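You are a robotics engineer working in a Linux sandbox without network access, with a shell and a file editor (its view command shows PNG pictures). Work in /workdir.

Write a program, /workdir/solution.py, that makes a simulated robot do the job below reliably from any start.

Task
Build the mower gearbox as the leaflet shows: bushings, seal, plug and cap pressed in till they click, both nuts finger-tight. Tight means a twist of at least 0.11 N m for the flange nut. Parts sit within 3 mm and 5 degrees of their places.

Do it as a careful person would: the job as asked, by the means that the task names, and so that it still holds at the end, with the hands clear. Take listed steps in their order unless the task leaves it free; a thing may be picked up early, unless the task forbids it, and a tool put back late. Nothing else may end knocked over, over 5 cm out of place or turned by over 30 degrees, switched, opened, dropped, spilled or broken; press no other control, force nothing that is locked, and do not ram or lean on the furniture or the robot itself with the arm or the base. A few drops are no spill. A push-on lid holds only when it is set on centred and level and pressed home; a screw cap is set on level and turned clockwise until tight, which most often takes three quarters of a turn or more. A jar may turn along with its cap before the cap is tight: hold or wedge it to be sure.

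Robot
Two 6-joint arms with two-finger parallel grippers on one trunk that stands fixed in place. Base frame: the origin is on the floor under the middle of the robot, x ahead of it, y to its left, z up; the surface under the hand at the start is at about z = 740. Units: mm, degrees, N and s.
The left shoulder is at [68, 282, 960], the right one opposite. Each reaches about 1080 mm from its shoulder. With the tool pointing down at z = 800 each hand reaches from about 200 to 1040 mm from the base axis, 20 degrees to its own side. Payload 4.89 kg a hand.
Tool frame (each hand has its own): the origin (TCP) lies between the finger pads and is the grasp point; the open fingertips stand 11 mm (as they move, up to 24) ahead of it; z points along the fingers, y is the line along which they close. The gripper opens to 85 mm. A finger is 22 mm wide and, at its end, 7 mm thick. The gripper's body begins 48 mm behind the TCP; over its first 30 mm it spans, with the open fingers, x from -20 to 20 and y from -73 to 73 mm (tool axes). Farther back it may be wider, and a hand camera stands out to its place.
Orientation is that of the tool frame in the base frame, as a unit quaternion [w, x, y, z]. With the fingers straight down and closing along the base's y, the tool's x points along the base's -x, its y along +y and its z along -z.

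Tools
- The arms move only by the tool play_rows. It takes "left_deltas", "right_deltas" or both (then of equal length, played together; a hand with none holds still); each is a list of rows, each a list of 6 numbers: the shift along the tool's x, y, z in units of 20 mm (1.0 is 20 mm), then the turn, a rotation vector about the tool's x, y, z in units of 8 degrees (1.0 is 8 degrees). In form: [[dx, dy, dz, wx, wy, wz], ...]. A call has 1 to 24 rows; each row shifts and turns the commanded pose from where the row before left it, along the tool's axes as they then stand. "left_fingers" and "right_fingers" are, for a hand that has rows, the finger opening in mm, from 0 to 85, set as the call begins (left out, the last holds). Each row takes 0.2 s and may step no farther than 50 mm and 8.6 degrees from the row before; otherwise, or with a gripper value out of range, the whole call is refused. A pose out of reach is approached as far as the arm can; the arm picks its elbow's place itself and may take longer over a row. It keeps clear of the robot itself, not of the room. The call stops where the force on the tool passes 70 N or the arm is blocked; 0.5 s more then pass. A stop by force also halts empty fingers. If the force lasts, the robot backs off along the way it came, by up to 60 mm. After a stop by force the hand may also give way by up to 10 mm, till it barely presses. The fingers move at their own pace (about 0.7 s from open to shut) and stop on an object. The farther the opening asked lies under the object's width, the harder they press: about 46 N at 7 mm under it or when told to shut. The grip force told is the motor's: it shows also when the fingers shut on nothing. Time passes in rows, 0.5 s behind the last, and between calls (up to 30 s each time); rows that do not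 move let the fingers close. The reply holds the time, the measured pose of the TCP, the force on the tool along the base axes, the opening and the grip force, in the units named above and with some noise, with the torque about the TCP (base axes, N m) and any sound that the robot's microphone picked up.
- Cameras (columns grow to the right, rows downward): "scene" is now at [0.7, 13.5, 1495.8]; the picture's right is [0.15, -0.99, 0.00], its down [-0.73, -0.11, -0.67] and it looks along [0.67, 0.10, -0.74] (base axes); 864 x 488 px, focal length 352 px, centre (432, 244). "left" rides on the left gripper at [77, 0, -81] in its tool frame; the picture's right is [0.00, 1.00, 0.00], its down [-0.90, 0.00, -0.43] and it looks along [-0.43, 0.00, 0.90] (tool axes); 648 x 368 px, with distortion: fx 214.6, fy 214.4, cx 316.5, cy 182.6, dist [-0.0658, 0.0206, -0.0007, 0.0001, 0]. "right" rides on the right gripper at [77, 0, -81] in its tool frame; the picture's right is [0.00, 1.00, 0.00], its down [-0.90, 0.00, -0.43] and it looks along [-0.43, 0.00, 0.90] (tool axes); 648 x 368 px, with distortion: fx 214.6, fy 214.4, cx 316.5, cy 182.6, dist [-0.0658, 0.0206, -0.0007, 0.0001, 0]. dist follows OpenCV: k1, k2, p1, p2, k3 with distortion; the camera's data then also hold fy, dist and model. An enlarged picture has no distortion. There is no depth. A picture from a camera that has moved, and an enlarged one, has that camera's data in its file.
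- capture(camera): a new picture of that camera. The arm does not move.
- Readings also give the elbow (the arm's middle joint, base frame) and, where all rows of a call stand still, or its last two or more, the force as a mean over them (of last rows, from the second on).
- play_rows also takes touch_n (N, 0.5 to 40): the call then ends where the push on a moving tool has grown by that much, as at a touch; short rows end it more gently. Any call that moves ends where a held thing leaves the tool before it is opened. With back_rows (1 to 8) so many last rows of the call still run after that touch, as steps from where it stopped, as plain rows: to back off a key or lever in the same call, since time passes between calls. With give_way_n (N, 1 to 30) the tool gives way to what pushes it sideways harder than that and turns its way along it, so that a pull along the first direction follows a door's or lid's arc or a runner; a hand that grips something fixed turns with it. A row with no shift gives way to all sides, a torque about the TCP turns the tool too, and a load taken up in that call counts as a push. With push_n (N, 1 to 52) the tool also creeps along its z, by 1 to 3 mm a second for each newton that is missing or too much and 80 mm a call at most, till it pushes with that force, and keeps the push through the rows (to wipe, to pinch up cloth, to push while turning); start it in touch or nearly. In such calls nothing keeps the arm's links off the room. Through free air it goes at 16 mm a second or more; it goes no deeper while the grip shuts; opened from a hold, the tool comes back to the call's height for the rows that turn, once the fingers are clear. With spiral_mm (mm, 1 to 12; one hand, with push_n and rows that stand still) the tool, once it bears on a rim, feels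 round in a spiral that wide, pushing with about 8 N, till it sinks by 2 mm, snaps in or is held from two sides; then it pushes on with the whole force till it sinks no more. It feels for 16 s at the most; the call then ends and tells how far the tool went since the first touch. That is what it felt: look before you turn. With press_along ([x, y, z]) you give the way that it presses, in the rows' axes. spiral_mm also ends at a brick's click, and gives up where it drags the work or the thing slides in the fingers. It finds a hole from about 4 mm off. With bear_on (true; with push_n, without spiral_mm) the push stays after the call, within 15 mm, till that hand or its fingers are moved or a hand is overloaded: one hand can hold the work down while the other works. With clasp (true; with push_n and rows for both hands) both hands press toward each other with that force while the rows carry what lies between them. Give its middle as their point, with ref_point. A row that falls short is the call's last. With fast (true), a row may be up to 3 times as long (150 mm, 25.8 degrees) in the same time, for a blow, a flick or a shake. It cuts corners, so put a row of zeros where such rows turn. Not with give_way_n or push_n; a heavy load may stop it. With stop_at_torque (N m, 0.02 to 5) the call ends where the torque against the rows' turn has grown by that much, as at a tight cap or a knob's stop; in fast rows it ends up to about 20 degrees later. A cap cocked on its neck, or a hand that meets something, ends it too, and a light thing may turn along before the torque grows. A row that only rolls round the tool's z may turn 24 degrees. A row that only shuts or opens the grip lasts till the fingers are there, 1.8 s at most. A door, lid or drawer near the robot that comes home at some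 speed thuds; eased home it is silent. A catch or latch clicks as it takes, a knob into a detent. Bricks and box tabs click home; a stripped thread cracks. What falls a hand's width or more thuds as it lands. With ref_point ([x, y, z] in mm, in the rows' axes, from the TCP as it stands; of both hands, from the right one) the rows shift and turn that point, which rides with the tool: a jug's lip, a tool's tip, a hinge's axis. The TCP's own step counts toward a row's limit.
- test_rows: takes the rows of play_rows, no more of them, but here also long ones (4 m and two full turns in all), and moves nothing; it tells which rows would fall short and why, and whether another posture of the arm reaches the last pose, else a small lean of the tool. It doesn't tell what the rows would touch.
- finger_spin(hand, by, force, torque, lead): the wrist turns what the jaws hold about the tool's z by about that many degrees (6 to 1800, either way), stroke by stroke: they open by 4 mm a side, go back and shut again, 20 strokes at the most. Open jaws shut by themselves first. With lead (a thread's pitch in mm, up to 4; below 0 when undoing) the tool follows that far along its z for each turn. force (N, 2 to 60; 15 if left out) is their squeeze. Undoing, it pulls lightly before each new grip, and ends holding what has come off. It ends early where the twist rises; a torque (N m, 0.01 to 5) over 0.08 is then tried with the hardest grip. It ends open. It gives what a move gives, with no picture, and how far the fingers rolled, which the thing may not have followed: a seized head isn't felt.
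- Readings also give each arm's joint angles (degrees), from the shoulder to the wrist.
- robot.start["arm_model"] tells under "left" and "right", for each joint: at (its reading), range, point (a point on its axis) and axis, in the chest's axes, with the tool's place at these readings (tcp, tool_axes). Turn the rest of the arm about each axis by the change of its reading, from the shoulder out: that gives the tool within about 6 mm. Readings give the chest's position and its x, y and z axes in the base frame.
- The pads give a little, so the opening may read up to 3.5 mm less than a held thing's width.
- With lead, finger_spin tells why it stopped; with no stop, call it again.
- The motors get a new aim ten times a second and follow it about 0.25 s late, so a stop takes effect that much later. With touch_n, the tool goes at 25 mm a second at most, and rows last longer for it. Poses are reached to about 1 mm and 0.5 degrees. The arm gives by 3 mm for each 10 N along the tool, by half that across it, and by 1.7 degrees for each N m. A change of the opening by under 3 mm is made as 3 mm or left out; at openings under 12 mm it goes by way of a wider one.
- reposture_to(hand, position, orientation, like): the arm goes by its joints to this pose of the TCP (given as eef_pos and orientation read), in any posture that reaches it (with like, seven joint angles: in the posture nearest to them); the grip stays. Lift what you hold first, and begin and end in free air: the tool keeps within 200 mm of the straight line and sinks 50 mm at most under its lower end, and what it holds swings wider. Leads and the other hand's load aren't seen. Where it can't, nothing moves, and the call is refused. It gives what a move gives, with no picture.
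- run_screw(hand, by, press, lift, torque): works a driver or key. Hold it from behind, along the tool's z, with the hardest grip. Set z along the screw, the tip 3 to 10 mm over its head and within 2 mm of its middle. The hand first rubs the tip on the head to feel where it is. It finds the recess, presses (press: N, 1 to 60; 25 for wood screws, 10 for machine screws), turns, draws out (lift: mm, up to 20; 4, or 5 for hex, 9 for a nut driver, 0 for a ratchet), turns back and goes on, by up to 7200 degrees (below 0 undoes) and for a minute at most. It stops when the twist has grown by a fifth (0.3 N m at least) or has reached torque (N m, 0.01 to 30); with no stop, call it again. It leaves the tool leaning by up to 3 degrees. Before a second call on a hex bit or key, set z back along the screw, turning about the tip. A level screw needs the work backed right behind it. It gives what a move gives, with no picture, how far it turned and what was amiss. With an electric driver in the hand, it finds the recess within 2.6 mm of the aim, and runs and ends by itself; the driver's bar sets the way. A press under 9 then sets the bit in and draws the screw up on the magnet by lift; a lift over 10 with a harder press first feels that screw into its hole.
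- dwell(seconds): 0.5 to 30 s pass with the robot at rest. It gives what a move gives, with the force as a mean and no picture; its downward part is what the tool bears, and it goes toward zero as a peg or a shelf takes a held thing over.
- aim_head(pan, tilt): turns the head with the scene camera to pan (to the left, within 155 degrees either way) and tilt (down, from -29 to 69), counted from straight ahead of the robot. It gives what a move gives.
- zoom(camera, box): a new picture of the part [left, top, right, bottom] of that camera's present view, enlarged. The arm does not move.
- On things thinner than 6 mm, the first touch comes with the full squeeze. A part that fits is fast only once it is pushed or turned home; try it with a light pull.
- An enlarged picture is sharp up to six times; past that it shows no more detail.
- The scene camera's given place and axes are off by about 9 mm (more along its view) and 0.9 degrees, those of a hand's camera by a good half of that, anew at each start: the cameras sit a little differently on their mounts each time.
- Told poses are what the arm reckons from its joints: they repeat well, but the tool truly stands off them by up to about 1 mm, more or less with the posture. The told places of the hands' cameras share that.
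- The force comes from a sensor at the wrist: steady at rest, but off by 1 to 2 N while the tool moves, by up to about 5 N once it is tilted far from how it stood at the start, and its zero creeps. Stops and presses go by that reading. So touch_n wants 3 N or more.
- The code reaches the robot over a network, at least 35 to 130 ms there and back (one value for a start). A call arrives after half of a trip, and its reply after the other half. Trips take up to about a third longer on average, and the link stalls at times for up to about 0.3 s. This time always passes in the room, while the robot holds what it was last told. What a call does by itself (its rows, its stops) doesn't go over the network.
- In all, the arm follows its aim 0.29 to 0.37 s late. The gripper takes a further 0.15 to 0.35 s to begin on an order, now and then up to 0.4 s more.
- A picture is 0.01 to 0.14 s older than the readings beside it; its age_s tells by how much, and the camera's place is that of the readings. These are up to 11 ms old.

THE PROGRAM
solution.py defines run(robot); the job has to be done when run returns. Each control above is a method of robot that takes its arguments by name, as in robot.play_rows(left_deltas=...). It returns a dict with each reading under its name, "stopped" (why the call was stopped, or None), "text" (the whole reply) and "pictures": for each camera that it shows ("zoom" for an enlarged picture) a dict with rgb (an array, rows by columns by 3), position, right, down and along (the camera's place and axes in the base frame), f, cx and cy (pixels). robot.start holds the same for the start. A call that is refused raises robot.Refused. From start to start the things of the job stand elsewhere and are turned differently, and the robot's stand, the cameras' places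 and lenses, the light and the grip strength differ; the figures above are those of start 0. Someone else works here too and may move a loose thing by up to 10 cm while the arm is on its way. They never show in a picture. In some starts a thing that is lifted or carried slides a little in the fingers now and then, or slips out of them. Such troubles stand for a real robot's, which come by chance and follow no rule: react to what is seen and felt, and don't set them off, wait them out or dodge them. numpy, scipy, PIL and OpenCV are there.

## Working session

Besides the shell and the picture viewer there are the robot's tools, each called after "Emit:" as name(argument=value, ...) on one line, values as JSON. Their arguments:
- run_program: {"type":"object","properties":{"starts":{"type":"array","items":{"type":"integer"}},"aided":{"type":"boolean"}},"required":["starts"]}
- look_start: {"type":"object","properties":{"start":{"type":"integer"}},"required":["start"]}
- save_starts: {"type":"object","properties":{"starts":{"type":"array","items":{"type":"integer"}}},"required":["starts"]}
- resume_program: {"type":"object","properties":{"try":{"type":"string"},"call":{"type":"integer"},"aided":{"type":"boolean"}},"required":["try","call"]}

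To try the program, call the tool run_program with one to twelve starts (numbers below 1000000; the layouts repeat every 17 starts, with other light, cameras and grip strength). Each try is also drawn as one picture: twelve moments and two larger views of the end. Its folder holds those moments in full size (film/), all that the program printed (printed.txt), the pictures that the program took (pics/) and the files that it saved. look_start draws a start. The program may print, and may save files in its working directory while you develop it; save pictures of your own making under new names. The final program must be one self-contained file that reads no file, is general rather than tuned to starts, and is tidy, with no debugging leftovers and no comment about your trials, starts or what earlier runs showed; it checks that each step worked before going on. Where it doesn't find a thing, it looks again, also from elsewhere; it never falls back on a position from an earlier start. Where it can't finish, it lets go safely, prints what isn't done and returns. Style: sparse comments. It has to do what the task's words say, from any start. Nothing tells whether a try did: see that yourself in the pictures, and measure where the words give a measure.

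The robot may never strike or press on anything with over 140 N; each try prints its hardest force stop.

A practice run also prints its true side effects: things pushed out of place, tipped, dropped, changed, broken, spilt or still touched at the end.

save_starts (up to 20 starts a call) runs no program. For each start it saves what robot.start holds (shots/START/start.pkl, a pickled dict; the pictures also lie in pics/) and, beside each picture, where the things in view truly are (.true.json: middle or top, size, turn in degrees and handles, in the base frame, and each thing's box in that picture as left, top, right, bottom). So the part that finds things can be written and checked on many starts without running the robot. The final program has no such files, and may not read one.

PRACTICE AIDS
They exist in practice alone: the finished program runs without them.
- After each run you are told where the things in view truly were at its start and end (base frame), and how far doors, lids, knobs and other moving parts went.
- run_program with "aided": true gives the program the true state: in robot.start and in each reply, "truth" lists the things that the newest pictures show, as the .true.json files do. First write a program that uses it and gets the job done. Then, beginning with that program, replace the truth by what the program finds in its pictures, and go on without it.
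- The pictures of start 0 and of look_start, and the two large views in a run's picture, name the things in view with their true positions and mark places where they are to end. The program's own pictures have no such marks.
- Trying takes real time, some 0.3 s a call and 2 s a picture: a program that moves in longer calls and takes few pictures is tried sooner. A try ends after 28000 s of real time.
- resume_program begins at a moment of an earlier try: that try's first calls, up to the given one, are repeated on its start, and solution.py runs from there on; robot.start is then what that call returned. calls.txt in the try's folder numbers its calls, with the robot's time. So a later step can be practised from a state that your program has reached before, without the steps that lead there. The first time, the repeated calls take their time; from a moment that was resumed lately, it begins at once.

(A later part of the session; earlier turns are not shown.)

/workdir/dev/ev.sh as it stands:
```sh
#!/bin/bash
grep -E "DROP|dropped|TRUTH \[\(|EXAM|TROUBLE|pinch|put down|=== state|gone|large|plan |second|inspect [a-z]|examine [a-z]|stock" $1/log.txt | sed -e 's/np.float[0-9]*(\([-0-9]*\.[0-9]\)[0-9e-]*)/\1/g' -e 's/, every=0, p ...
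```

```bash
cd /workdir; grep -E "examine bushing" runs/023_start64/log.txt | cut -c1-120 | sed -n 4,8p; echo; grep -E "DROP|dropped|EXAM|TROUBLE|pinch|rake|put down|=== state|plan " runs/023_start71/log.txt | sed -e 's/np.float[0-9]*(\([-0-9]*\.[0-9]\)[0-9e-]*)/\1/g' -e 's/, every=0, phase=0//; s/, squeeze=10//; s/a move ended early: stopped in row//' | grep -v "EXAM.*False.*true=\[\]" | cut -c1-135 | awk '/=== state 10/{f=1} f' | head -120
```

```text
      examine bushing 0.44 0.63 1.13 77.85 [822.87 -25.8  740.11] 729.75
      examine bushing 0.20 0.28 1.15 67.00 [679.03 215.78 749.8 ] 740.40
      examine bushing 0.20 0.21 1.79 180.00 [678.56  25.28 746.35] 740.50
      examine bushing 0.48 0.68 1.32 76.63 [833.18 -78.99 735.89] 725.62
      examine bushing 0.87 1.02 0.34 0.00 [589.63  34.72 758.97] 753.12

=== state 10 at call 618
      plan flange nut right 13.72 30.00 0 31.80 [ 671.   -131.59  739.68]
=== state 11 at call 634
      plan flange nut left 10.63 330.00 0 31.80 [877.   102.41 739.68]
DROP nasty flange nut at [634.1  107.28 930.08] in case [ 26.22   8.42 112.84]
      TROUBLE injected slip 
      dropped flange nut [634.23 107.35 924.08]
EXAM flange nut True lean=101 [686.88 263.67 747.87] true=[([687.0, 264.0, 748.0], 101)]
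      pinch flange nut left -2.32 56.00 Grip(tip=10.6, width=16.0, x=9.9, y=-5.7) 23.05 0.73
      TROUBLE the flange nut is not where it was 
EXAM flange nut True lean=101 [682.37 269.78 748.14] true=[([682.0, 270.0, 748.0], 101)]
      pinch flange nut left -5.71 0.00 Grip(tip=0.9, width=17.5, x=0.1, y=-0.0) 33.58 11.58
      put down flange nut [559.07 226.91 749.74] 102.00 1.11
EXAM flange nut True lean=101 [562.53 231.12 747.89] true=[([563.0, 232.0, 748.0], 101)]
      pinch flange nut left -1.02 56.00 Grip(tip=10.6, width=16.0, x=1.1, y=-6.5) 32.05 0.73
      put down flange nut [549.72 232.56 741.42] 6.01 39.07
      TROUBLE  11 (left hand): the held thing left the tool; the commanded pose is now the measured one 
      dropped flange nut [549.67 232.74 771.93]
EXAM flange nut True lean=101 [505.65 266.18 748.15] true=[([506.0, 267.0, 748.0], 101)]
      pinch flange nut left -1.01 56.00 Grip(tip=10.6, width=16.0, x=-2.4, y=1.4) 32.05 0.73
      TROUBLE the flange nut is not where it was 
EXAM flange nut True lean=101 [479.26 285.1  747.87] true=[([480.0, 285.0, 748.0], 101)]
      pinch flange nut right -1.93 56.00 Grip(tip=10.2, width=16.1, x=-0.0, y=-0.0) 32.12 1.24
      TROUBLE a move ended early: ['right'] 
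      pinch flange nut right -3.71 56.00 Grip(tip=10.6, width=16.0, x=-7.7, y=4.4) 32.05 0.73
      TROUBLE a move ended early: ['right'] 
      pinch flange nut left -5.74 0.00 Grip(tip=0.9, width=17.5, x=0.1, y=-0.0) 33.58 11.58
      put down flange nut [552.94 237.08 749.74] 102.00 1.00
EXAM flange nut True lean=101 [550.04 233.29 748.01] true=[([550.0, 234.0, 748.0], 101)]
      pinch flange nut left -6.26 0.00 Grip(tip=0.9, width=17.5, x=0.1, y=-0.0) 33.58 11.58
      put down flange nut [564.93 237.09 749.74] 102.00 0.95
EXAM flange nut True lean=101 [562.22 232.56 747.88] true=[([562.0, 233.0, 748.0], 101)]
      pinch flange nut left -6.11 0.00 Grip(tip=0.9, width=17.5, x=0.1, y=-0.0) 33.58 11.58
      put down flange nut [552.94 237.08 749.74] 102.00 0.94
EXAM flange nut True lean=101 [550.26 231.85 748.19] true=[([551.0, 232.0, 748.0], 101)]
      pinch flange nut left -6.25 0.00 Grip(tip=0.9, width=17.5, x=0.1, y=-0.0) 33.58 11.58
      put down flange nut [552.93 249.09 749.74] 102.00 0.90
EXAM flange nut True lean=101 [550.14 244.43 747.86] true=[([550.0, 245.0, 748.0], 101)]
      pinch flange nut left -6.05 0.00 Grip(tip=8.7, width=16.0, x=3.4, y=-2.0) 32.05 11.58
      put down flange nut [549.99 249.87 749.74] 102.00 0.86
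EXAM flange nut True lean=101 [550.2  244.25 747.84] true=[([550.0, 244.0, 748.0], 101)]
      pinch flange nut left -5.91 0.00 Grip(tip=0.9, width=17.5, x=0.1, y=-0.0) 33.58 11.58
      put down flange nut [550.02 249.87 749.74] 102.00 0.84
EXAM flange nut True lean=101 [550.19 244.29 747.89] true=[([550.0, 245.0, 748.0], 101)]
      pinch flange nut left -6.32 0.00 Grip(tip=0.9, width=17.5, x=0.1, y=-0.0) 33.58 11.58
      put down flange nut [550.   249.87 749.74] 102.00 0.92
EXAM flange nut True lean=101 [549.77 244.46 747.81] true=[([550.0, 245.0, 748.0], 101)]
      pinch flange nut left -6.33 8.00 Grip(tip=0.9, width=17.5, x=0.1, y=-0.0) 33.58 11.66
      put down flange nut [549.99 237.87 749.74] 102.00 8.95
EXAM flange nut True lean=101 [549.76 232.15 747.93] true=[([550.0, 232.0, 748.0], 101)]
      TROUBLE the flange nut cannot be stood up 
EXAM flange nut True lean=101 [549.55 232.26 747.91] true=[([550.0, 232.0, 748.0], 101)]
      pinch flange nut left -6.00 0.00 Grip(tip=0.9, width=17.5, x=0.1, y=-0.0) 33.58 11.58
      put down flange nut [562.   237.87 749.74] 102.00 1.16
EXAM flange nut True lean=101 [561.69 232.01 747.69] true=[([562.0, 232.0, 748.0], 101)]
      pinch flange nut left -6.26 8.00 Grip(tip=0.9, width=17.5, x=0.1, y=-0.0) 33.58 11.64
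      put down flange nut [549.98 237.87 749.74] 102.00 7.03
EXAM flange nut True lean=101 [550.11 231.85 747.79] true=[([550.0, 232.0, 748.0], 101)]
      pinch flange nut left -6.43 0.00 Grip(tip=0.9, width=17.5, x=0.1, y=-0.0) 33.58 11.58
      put down flange nut [549.99 237.87 749.74] 102.00 1.00
EXAM flange nut True lean=101 [550.4  232.2  747.63] true=[([550.0, 232.0, 748.0], 101)]
      pinch flange nut left -6.32 0.00 Grip(tip=0.9, width=17.5, x=0.1, y=-0.0) 33.58 11.58
      put down flange nut [552.93 249.08 749.74] 102.00 1.08
EXAM flange nut True lean=101 [549.74 244.42 747.84] true=[([550.0, 245.0, 748.0], 101)]
      pinch flange nut left -6.09 0.00 Grip(tip=8.7, width=16.0, x=2.7, y=-1.6) 32.05 11.58
      put down flange nut [552.95 237.07 749.74] 102.00 0.94
EXAM flange nut True lean=101 [550.48 232.11 748.04] true=[([551.0, 232.0, 748.0], 101)]
      pinch flange nut left -6.14 8.00 Grip(tip=0.9, width=17.5, x=0.1, y=-0.0) 33.58 11.66
      put down flange nut [564.92 237.09 749.74] 102.00 9.03
EXAM flange nut True lean=101 [562.2  231.87 748.11] true=[([562.0, 232.0, 748.0], 101)]
      pinch flange nut left -6.09 0.00 Grip(tip=0.9, width=17.5, x=0.1, y=-0.0) 33.58 11.58
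      put down flange nut [564.93 237.08 749.74] 102.00 1.06
EXAM flange nut True lean=101 [562.2  231.94 748.19] true=[([562.0, 232.0, 748.0], 101)]
      pinch flange nut left -5.91 0.00 Grip(tip=8.7, width=16.0, x=-8.7, y=5.0) 32.05 11.58
      put down flange nut [552.93 249.08 749.74] 102.00 1.00
      TROUBLE  12 (left hand): the held thing left the tool; the commanded pose is now the measured one 
      dropped flange nut [553.1  248.89 780.97]
EXAM flange nut True lean=101 [566.06 286.38 747.7 ] true=[([566.0, 287.0, 748.0], 101)]
      pinch flange nut left -6.38 0.00 Grip(tip=8.7, width=16.0, x=-3.1, y=1.7) 32.05 11.58
      put down flange nut [561.98 237.87 749.74] 102.00 0.76
EXAM flange nut True lean=101 [561.99 231.89 747.87] true=[([562.0, 232.0, 748.0], 101)]
      pinch flange nut left -6.32 8.00 Grip(tip=0.9, width=17.5, x=0.1, y=-0.0) 33.58 11.64
      put down flange nut [552.92 237.09 749.74] 102.00 7.11
EXAM flange nut True lean=101 [550.17 232.21 748.05] true=[([550.0, 233.0, 748.0], 101)]
      pinch flange nut left -6.24 0.00 Grip(tip=0.9, width=17.5, x=0.1, y=-0.0) 33.58 11.58
      put down flange nut [564.92 237.09 749.74] 102.00 1.10
EXAM flange nut True lean=101 [562.39 231.71 748.01] true=[([562.0, 232.0, 748.0], 101)]
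      pinch flange nut left -6.34 0.00 Grip(tip=0.9, width=17.5, x=0.1, y=-0.0) 33.58 11.58
      put down flange nut [552.93 249.09 749.74] 102.00 1.06
EXAM flange nut True lean=101 [549.98 244.56 748.02] true=[([550.0, 245.0, 748.0], 101)]
      pinch flange nut left -6.07 8.00 Grip(tip=0.9, width=17.5, x=0.1, y=-0.0) 33.58 11.64
      put down flange nut [564.93 237.09 749.74] 102.00 7.22
EXAM flange nut True lean=101 [561.74 232.   747.96] true=[([562.0, 232.0, 748.0], 101)]
      pinch flange nut left -6.26 0.00 Grip(tip=5.9, width=19.9, x=-0.0, y=-0.6) 36.00 11.41
      put down flange nut [548.5  249.7  749.52] 100.77 0.32
EXAM flange nut True lean=101 [549.43 244.03 747.96] true=[([550.0, 244.0, 748.0], 101)]
      pinch flange nut left -6.11 0.00 Grip(tip=0.9, width=17.5, x=0.1, y=-0.0) 33.58 11.58
      put down flange nut [547.06 249.08 749.74] 102.00 0.93
EXAM flange nut True lean=101 [549.98 244.63 747.84] true=[([550.0, 245.0, 748.0], 101)]
      pinch flange nut left -6.16 8.00 Grip(tip=0.9, width=17.5, x=0.1, y=-0.0) 33.58 11.64
      put down flange nut [547.07 237.09 749.74] 102.00 7.05
EXAM flange nut True lean=101 [549.47 232.16 748.  ] true=[([550.0, 232.0, 748.0], 101)]
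      TROUBLE the flange nut cannot be stood up 
EXAM flange nut True lean=101 [549.39 232.23 747.76] true=[([550.0, 232.0, 748.0], 101)]
      pinch flange nut left -6.01 8.00 Grip(tip=0.9, width=17.5, x=0.1, y=-0.0) 33.58 11.66
      put down flange nut [562.   237.87 749.74] 102.00 9.10
EXAM flange nut True lean=101 [563.65 231.07 748.15] true=[([564.0, 231.0, 748.0], 101)]
      pinch flange nut left -6.20 0.00 Grip(tip=5.9, width=19.9, x=0.8, y=0.1) 35.99 11.41
      put down flange nut [551.53 249.69 749.51] 100.73 0.62
EXAM flange nut True lean=101 [549.85 244.7  747.75] true=[([550.0, 245.0, 748.0], 101)]
      pinch flange nut left -6.18 0.00 Grip(tip=0.9, width=17.5, x=0.1, y=-0.0) 33.58 11.58
      put down flange nut [562.   237.87 749.74] 102.00 1.07
EXAM flange nut True lean=101 [561.57 232.1  747.98] true=[([562.0, 232.0, 748.0], 101)]
      pinch flange nut left -6.09 8.00 Grip(tip=0.9, width=17.5, x=0.1, y=-0.0) 33.58 11.66
      put down flange nut [561.99 237.87 749.74] 102.00 8.86
EXAM flange nut True lean=101 [562.04 231.3  747.88] true=[([562.0, 232.0, 748.0], 101)]
      pinch flange nut left -6.06 0.00 Grip(tip=8.7, width=16.0, x=2.8, y=-1.6) 32.05 11.58
      put down flange nut [562.01 237.87 749.74] 102.00 1.00
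      TROUBLE  3 (left hand): the held thing left the tool; the commanded pose is now the measured one 
      dropped flange nut [561.65 238.49 780.02]
```

```bash
cd /workdir/dev; wc -l src/*; cat src/10_geometry.py src/20_shapes.py
```

```text
    82 src/10_geometry.py
   274 src/20_shapes.py
   383 src/30_vision.py
   206 src/40_hand.py
   238 src/50_bench.py
   636 src/60_worker.py
   361 src/70_job.py
  2180 total
"""Builds the mower gearbox in the order of its leaflet.

Every part has an edge model that is found and fitted in the pictures of the hand cameras.
Poses are 4 x 4 matrices in mm; a part's origin is the middle of its foot, its z points up.
"""
from collections import namedtuple
from contextlib import suppress
from copy import copy
from itertools import product

import cv2
import numpy as np
from numpy.linalg import inv, norm
from scipy.optimize import least_squares
from scipy.spatial.transform import Rotation


class Trouble(Exception):
    """A step did not work out."""


# ---------------------------------------------------------------- poses

def move(x=0.0, y=0.0, z=0.0):
    T = np.eye(4)
    T[:3, 3] = x, y, z
    return T


def turn(x=0.0, y=0.0, z=0.0):
    T = np.eye(4)
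    T[:3, :3] = Rotation.from_rotvec([x, y, z], degrees=True).as_matrix()
    return T


def above(T, height):
    return move(z=height) @ T


def screw(v):
    return move(*v[:3]) @ turn(*v[3:])


def gap(A, B):
    """Shift and turn that lead from A to B, in the axes of A."""
    D = inv(A) @ B
    return np.r_[D[:3, 3], Rotation.from_matrix(D[:3, :3]).as_rotvec(degrees=True)]


def apply(T, points):
    return np.asarray(points, float) @ T[:3, :3].T + T[:3, 3]


def wrap(angle, period=360.0):
    return (angle + period / 2) % period - period / 2


def heading(T):
    q = Rotation.from_matrix(T[:3, :3]).as_quat()
    return wrap(2 * np.degrees(np.arctan2(q[2], q[3])))


def bearing(v):
    return np.degrees(np.arctan2(v[1], v[0]))


def lean(T):
    return np.degrees(np.arccos(np.clip(T[2, 2], -1, 1)))


def level(T, z):
    """The pose set upright at this height."""
    return move(*T[:2, 3], z) @ turn(z=heading(T))


DOWN = turn(y=180)


def tool(point, yaw, pitch=0.0):
    """Fingers down; at yaw 0 the camera is on the robot's side and a negative pitch points away from it."""
    return move(*point) @ turn(z=yaw) @ DOWN @ turn(y=pitch)


# ---------------------------------------------------------------- shapes

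def ring(r, z, x=0.0, y=0.0):
    a = np.linspace(0, 2 * np.pi, int(np.clip(5 * r, 20, 72)), endpoint=False)
    return np.c_[x + r * np.cos(a), y + r * np.sin(a), 0 * a + z, -np.sin(a), np.cos(a), 0 * a]


def line(a, b, pitch=2.0):
    a, d = np.array(a, float), np.subtract(b, a)
    n = max(1, round(norm(d) / pitch))
    return np.c_[a + np.outer(np.arange(n) + 0.5, d / n), np.tile(d / norm(d), (n, 1))]


def outline(plan, z, pitch=1.3):
    return np.vstack([line([*a, z], [*b, z], pitch) for a, b in zip(plan, np.roll(plan, -1, 0))])


def hexagon(flats):
    a = np.radians(np.arange(0, 360, 60))
    return np.c_[np.cos(a), np.sin(a)] * flats / np.sqrt(3)


def teeth(count, z):
    """Gear outline of module 2 with a tooth on the x axis."""
    flank = [(count - 2.6, 1.18 + count / 38), (count, 1.42), (count + 1.65, 0.6)]
    tooth = np.array([(r, -w) for r, w in flank] + flank[::-1])
    return outline(np.vstack([tooth @ turn(z=-k * 360 / count)[:2, :2] for k in range(count)]), z, 2.5)


def crests(count, z0, z1):
    """The edges along the tips of a gear's teeth."""
    tips = [apply(turn(z=k * 360 / count), (count + 1.65, y, 0))[:2] for k in range(count) for y in (-0.6, 0.6)]
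    return np.vstack([line((*p, z0), (*p, z1), count / 10) for p in tips])


def rod(r, z0, z1, bore=0.0, x=0.0, y=0.0):
    return x, y, r, z0, z1, bore


def box(x0, x1, y0, y1, z0, z1):
    return min(x0, x1), min(y0, y1), z0, max(x0, x1), max(y0, y1), z1


def corners(b):
    return np.stack(np.meshgrid(*np.reshape(b, (2, 3)).T), -1).reshape(-1, 3)


class Shape:
    """Level edges, upright ribs, rods that show their sides, and fill and boxes that only hide and hinder.

    The edges under it, and those of its boxes, count only where all are asked for.
    """

    def __init__(self, name, edges, rods=(), fill=(), boxes=(), period=0.0, ribs=(), under=()):
        self.name, self.period, self.ribs = name, period, ribs
        self.edges = np.vstack([np.zeros((0, 6)), *edges])
        self.rods = np.reshape(rods, (-1, 6)).astype(float)
        self.tubes = np.reshape([*rods, *fill], (-1, 6)).astype(float)
        self.boxes = np.reshape(boxes, (-1, 6)).astype(float)
        skin = [ring(r, z, x, y) for x, y, r, z0, z1, _ in self.tubes for z in np.linspace(z0, z1, 2 + int(z1 - z0) // 8)]
        for x0, y0, z0, x1, y1, z1 in self.boxes:
            plan = [(x0, y0), (x1, y0), (x1, y1), (x0, y1)]
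            skin += [outline(plan, z, 3.0) for z in np.linspace(z0, z1, 2 + int(z1 - z0) // 8)[1:-1]]
            under = [*under, outline(plan, z0, 3.0), outline(plan, z1, 3.0), *(line((*p, z0), (*p, z1), 4.0) for p in plan)]
        self.all_edges = np.vstack([self.edges, *under])
        self.skin = np.vstack([self.all_edges, *skin])[:, :3]
        self.height = self.skin[:, 2].max()
        self.radius = norm(self.skin[:, :2], axis=1).max()
        self.size = max(self.height / 2, self.radius)

    def lines(self, eye, every):
        """The edges that may show from there."""
        ribs = [] if every else list(self.ribs)
        for x, y, r, z0, z1, _ in self.rods:
            d = eye[:2] - (x, y)
            if norm(d) > 1.5 * r and z1 - z0 > 3:
                angles = np.arctan2(d[1], d[0]) + np.array([1, -1]) * np.arccos(r / norm(d))
                ribs += [(x + r * np.cos(a), y + r * np.sin(a), z0 + 0.5, z1 - 0.5, 1.2) for a in angles]
        sides = [line((x, y, z0), (x, y, z1), pitch * norm(eye - (x, y, z1)) / norm(eye[:2] - (x, y)))
                 for x, y, z0, z1, pitch in ribs]
        return np.vstack([self.all_edges if every else self.edges, *sides])

    def body(self):
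        """Points that lie close together all over a round part."""
        rings = [ring(r, z) for _, _, r, z0, z1, _ in self.tubes for z in np.linspace(z0, z1, 2 + int(z1 - z0))]
        return np.vstack([self.all_edges, *rings])[:, :3]

    def tops(self):
        """Points on the upper faces of the boxes."""
        return np.vstack([np.zeros((0, 3))] + [np.mgrid[x0 + 2:x1:5, y0 + 2:y1:5, z:z + 1].reshape(3, -1).T
                                               for x0, y0, _, x1, y1, z in self.boxes])

    def solids(self):
        """The corner points of each convex piece."""
        tubes = [np.vstack([ring(r, z0, x, y), ring(r, z1, x, y)])[:, :3] for x, y, r, z0, z1, _ in self.tubes]
        return tubes + [corners(b) for b in self.boxes]

    def hides(self, points, eye, margin):
        """Whether the solids, grown by the margin, lie between the points and the eye."""
        p, d = points[:, None], (eye - points)[:, None] + 1e-9
        near, far = (self.boxes[:, :3] - margin - p) / d, (self.boxes[:, 3:] + margin - p) / d
        depth = np.minimum(np.maximum(near, far).min(2), 1) - np.maximum(np.minimum(near, far).max(2), 0)
        off, flat = p[..., :2] - self.tubes[:, :2], (d[..., :2] ** 2).sum(2)
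        middle = -(off * d[..., :2]).sum(2) / flat

        def half(r):
            return np.sqrt(np.maximum(middle ** 2 - ((off ** 2).sum(2) - np.maximum(r, 0) ** 2) / flat, 0))

        outer, inner = half(self.tubes[:, 2] + margin), half(self.tubes[:, 5] - margin * (self.tubes[:, 5] > 0))
        low, high = ((self.tubes[:, k] + s * margin - p[..., 2]) / d[..., 2] for k, s in ((3, -1), (4, 1)))
        a = np.maximum(np.maximum(np.minimum(low, high), middle - outer), 0)
        b = np.minimum(np.minimum(np.maximum(low, high), middle + outer), 1)
        through = b - a - np.maximum(np.minimum(b, middle + inner) - np.maximum(a, middle - inner), 0)
        return (np.hstack([depth, through]) * norm(d, axis=2) > 0.2).any(1)


BORES = (-45.0, -7.0, 31.0)
STUDS = ((-78.0, 28.0), (78.0, -28.0))
DOWEL_HOLES = ((78.0, 28.0), (-78.0, -28.0))


def ear(x, y, z):
    s = np.sign(x)
    return [line((s * 87.5, y - 5, z), (s * 87.5, y + 5, z), 1.3),
            *(line((x - 5, y + k, z), (x + 5, y + k, z), 1.3) for k in (-10, 10))]


def case_shape():
    edges, boxes = [ring(8.9, 12, x) for x in BORES], [box(-63.85, 63.85, -32.85, 32.85, 0, 12)]
    for s in (1, -1):
        edges += [line((-60, s * 38, 24), (60, s * 38, 24), 3), line((s * 69, -14, 24), (s * 69, 14, 24)),
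                  line((-58, s * 32.85, 24), (58, s * 32.85, 24), 3), line((s * 63.85, -28, 24), (s * 63.85, 28, 24))]
        boxes += [box(-69, 69, s * 32.85, s * 38, 0, 24), box(s * 63.85, s * 69, -38, 38, 0, 24)]
    for x, y in STUDS + DOWEL_HOLES:
        edges += [*ear(x, y, 24), ring(3, 71, x, y) if x * y < 0 else ring(6.05, 24, x, y)]
        boxes.append(box(x - 9.5, x + 9.5, y - 10, y + 10, 0, 24))
    return Shape("case", edges, [rod(3.75, 26, 54, 0, *p) for p in STUDS],
                 [rod(4, 54, 70, 0, *p) for p in STUDS], boxes, 360)


def cover_shape():
    edges = [ring(r, z, x) for x in BORES for r, z in ((11.5, 45), (5.8, 45))]
    boxes = [box(-69, 69, -38, 38, 0, 33)]
    for s in (1, -1):
        edges += [line((-60, s * 38, 33), (60, s * 38, 33), 3), line((s * 69, -14, 33), (s * 69, 14, 33))]
    for x, y in STUDS + DOWEL_HOLES:
        top = 33 if x * y < 0 else 22
        edges += ear(x, y, top) + [ring(4.45, 33, x, y)] * (top == 33)
        boxes.append(box(x - 9.5, x + 9.5, y - 10, y + 10, 0, top))
    return Shape("cover", edges, [rod(12.4, 33, 44.1, 5.3, x) for x in BORES], (), boxes, 360)


CASE, COVER = case_shape(), cover_shape()
RACK_HOLES = ((25, 0), (25, 60), (25, -58), (-28, 60), (-28, 5))
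RACK = Shape("rack", [outline([(50, 90), (-50, 90), (-50, -90), (50, -90)], 18, 4), *(ring(5.9, 18, *p) for p in RACK_HOLES)],
             boxes=[box(-50, 50, -90, 90, 0, 18)], period=360)
BUSHING = Shape("bushing", [ring(10.8, 11.5), ring(11, 7.7), ring(6.25, 11.7), ring(5.25, 10.6)],
                [rod(11, 7.7, 11.3, 5.25), rod(7.6, 1, 7.7, 5.25)], under=[ring(7.6, 0.9), ring(5.4, 0), ring(7.6, 7.7)])
INPUT = Shape("input shaft",
              [teeth(12, 23.2), ring(7.5, 46.2), ring(5, 65.5), outline(hexagon(7.95), 80.3), ring(3, 90.4), ring(2.1, 91.3)],
              [rod(7.5, 23.2, 46.2), rod(5, 46.8, 65.5), rod(3, 81.5, 90.4), rod(5, 1.2, 12.5)],
              [rod(12, 13, 23.2), rod(4.1, 65.5, 80.3)], period=60, ribs=[(*p, 67, 78.5, 0.4) for p in hexagon(8)],
              under=[teeth(12, 13), crests(12, 13, 23), ring(3.8, 0), ring(5, 1.2)])
IDLER = Shape("idler shaft", [ring(3.8, 55), ring(4.95, 53.75), ring(4.95, 1.25)], [rod(4.95, 1.25, 53.75)],
              under=[ring(3.8, 0)])
CLUSTER = Shape("cluster gear", [teeth(26, 10), teeth(12, 32), ring(5.9, 32)],
                fill=[rod(26, 0, 10, 5.3), rod(12.5, 10, 32, 5.9)], period=180,
                under=[teeth(26, 0), crests(26, 0, 10), ring(5.9, 0)])
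OUTPUT = Shape("output gear", [teeth(26, 34.9), ring(9.4, 46), ring(8.6, 46.8), ring(4.96, 86.2), ring(3.6, 87.7)],
               [rod(9.4, 34.9, 46), rod(4.96, 46.8, 86.2), rod(5, 1.2, 12.5)],
               [rod(26, 25, 34.9), rod(9.4, 12.5, 25)], period=360 / 26,
               under=[teeth(26, 25), crests(26, 25, 35), ring(9.4, 13), ring(3.8, 0), ring(5, 1.2)])
DOWEL = Shape("dowel pin", [ring(3.7, 21.2), ring(5, 19.8), ring(5, 1.3)], [rod(5, 1.3, 19.8)], under=[ring(3.7, 0)])
NUT = Shape("flange nut", [outline(hexagon(13.7), 11.9), ring(4.5, 12), ring(8.8, 1.6), ring(8.8, 0.3)],
            fill=[rod(6.9, 1.8, 12, 4.4), rod(8.75, 0, 1.8, 4.4)], period=60,
            under=[ring(4.5, 0), *(line((*p, 2.2), (*p, 11.4), 1) for p in hexagon(13.9))])
PLUG = Shape("vent plug", [ring(6.5, 17.8), ring(8, 16.3), ring(8, 8)], [rod(8, 8, 16.3), rod(5.1, 1, 8)],
             under=[ring(4.1, 0), ring(5.1, 1)])
SEAL = Shape("oil seal", [ring(11.4, 8), ring(12.1, 7.1), ring(12.1, 0.6), ring(6.3, 8), ring(5.3, 7)],
             [rod(12.1, 0.6, 7.1, 5.3)], under=[ring(11.4, 0), ring(6.3, 0)])
PULLEY = Shape("pulley", [ring(23.9, 15), ring(23.9, 1), outline(hexagon(10.6), 15), outline(hexagon(8.5), 13.8)],
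               fill=[rod(23.9, 13.5, 15, 6), rod(23.9, 0, 1.5, 4.3), rod(16, 1.5, 13.5, 4.9)], period=60,
               under=[ring(23.9, 13.5), ring(23.9, 0)])
CAP = Shape("push cap", [ring(7, 12.3), ring(9, 10.3), ring(9, 0.3)], [rod(9, 0.3, 10.3, 3.1)], [rod(7, 10.3, 12.3)],
            under=[ring(4.2, 0), ring(3.1, 1.1)])

# Count; a ring on a top face (radius, height); that face's tint (red, yellow, lightness).
KIT = {
    BUSHING: (3, 8.6, 11.7, (0.38, 0.62, -0.3)),
    INPUT: (1, 8.8, 23.2, (0.03, 0.03, -0.2)),
    IDLER: (1, 2, 55, (0.04, 0.0, -0.85)),
    CLUSTER: (1, 19, 10, (0.2, 0.75, -0.1)),
    OUTPUT: (1, 17, 34.9, (0.02, 0.0, -0.45)),
    DOWEL: (2, 2, 21.2, (0.08, 0.07, 0.05)),
    NUT: (2, 5.6, 12, (0.22, 0.68, -0.1)),
    PLUG: (1, 4, 17.8, (0.02, 0.05, 0.35)),
    SEAL: (1, 8.8, 8, (0.74, 0.22, -0.5)),
    PULLEY: (1, 16, 15, (0.02, 0.0, -0.7)),
    CAP: (1, 4.5, 12.3, (-0.38, -0.45, -0.4)),
}
# The leans at which a part can come to rest, and the parts that are alike at both ends.
RESTS = {
    BUSHING: (67, 180), INPUT: (99,), IDLER: (90,), CLUSTER: (123, 180), OUTPUT: (47, 113), DOWEL: (90,),
    NUT: (101, 180), PLUG: (68, 90, 180), SEAL: (90,), PULLEY: (90,), CAP: (90, 180),
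}
REVERSIBLE = (IDLER, DOWEL, SEAL, PULLEY)


def resting(shape, tilt):
    """The pose at this lean with the middle over the origin, on a flat or on two teeth."""
    spin = {NUT: 30, INPUT: 15, CLUSTER: 180 / 26, OUTPUT: 180 / 26}.get(shape, 0)
    T = turn(y=tilt) @ turn(z=spin) @ move(z=-shape.height / 2)
    return above(T, -apply(T, shape.skin)[:, 2].min())


def fingertip(opening):
    """How far the fingertips stand ahead of the TCP."""
    return np.interp(opening, [0, 12, 20, 30, 40, 55, 70, 85], [23.4, 24, 24, 23.4, 22.6, 20.2, 16.2, 11])


def gripper_boxes(opening):
    y, tip = opening / 2, fingertip(opening)
    boxes = [box(-21, 21, -75, 75, -100, -48), box(-56, 40, -40, 40, -240, -80), box(40, 101, -17, 17, -125, -80)]
    for s in (1, -1):
        boxes += [box(-11, 11, s * y, s * (y + 7.5), tip - 38, tip),
                  box(-11, 11, s * y, s * (y + 14), tip - 42, tip - 6),
                  box(-20, 20, s * min(y + 5, 24), s * (y + 33), -48, tip - 39),
                  box(-20, 20, s * min(y + 5, 14), s * min(y + 44, 75), -48, min(tip - 52, -34))]
    return np.array(boxes)


def clearance(T, opening, cloud):
    """The least distance between the gripper at this pose and a cloud of points, 30 mm at the most."""
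    points = apply(inv(T), cloud)
    points = points[(np.abs(points[:, :2]) < 130).all(1) & (points[:, 2] < 54)][:, None]
    boxes = gripper_boxes(opening)
    out = np.maximum(boxes[:, :3] - points, points - boxes[:, 3:])
    return float((norm(np.maximum(out, 0), axis=2) + np.minimum(out.max(2), 0)).min(initial=30.0))


class Thing:
    def __init__(self, shape, T):
        self.shape, self.T, self.examined = shape, T, False

    @property
    def place(self):
        return self.T[:3, 3]

    @property
    def middle(self):
        return apply(self.T, [0, 0, self.shape.height / 2])

    @property
    def fallen(self):
        return lean(self.T) > 20

    def skin(self):
        return apply(self.T, self.shape.skin)

    def hides(self, points, eye, margin):
        back = inv(self.T)
        return self.shape.hides(apply(back, points), apply(back, eye), margin)

    def edges(self, eye, others=(), every=False):
        """Points and directions of the edges that the eye sees."""
        local = self.shape.lines(apply(inv(self.T), eye), every or self.fallen)
        points, along = apply(self.T, local[:, :3]), local[:, 3:] @ self.T[:3, :3].T
        seen = ~self.hides(points, eye, -0.15)
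        for other in others:
            if other is not self and seen.any():
                seen[seen] = ~other.hides(points[seen], eye, 0.6)
        return points[seen], along[seen]
```

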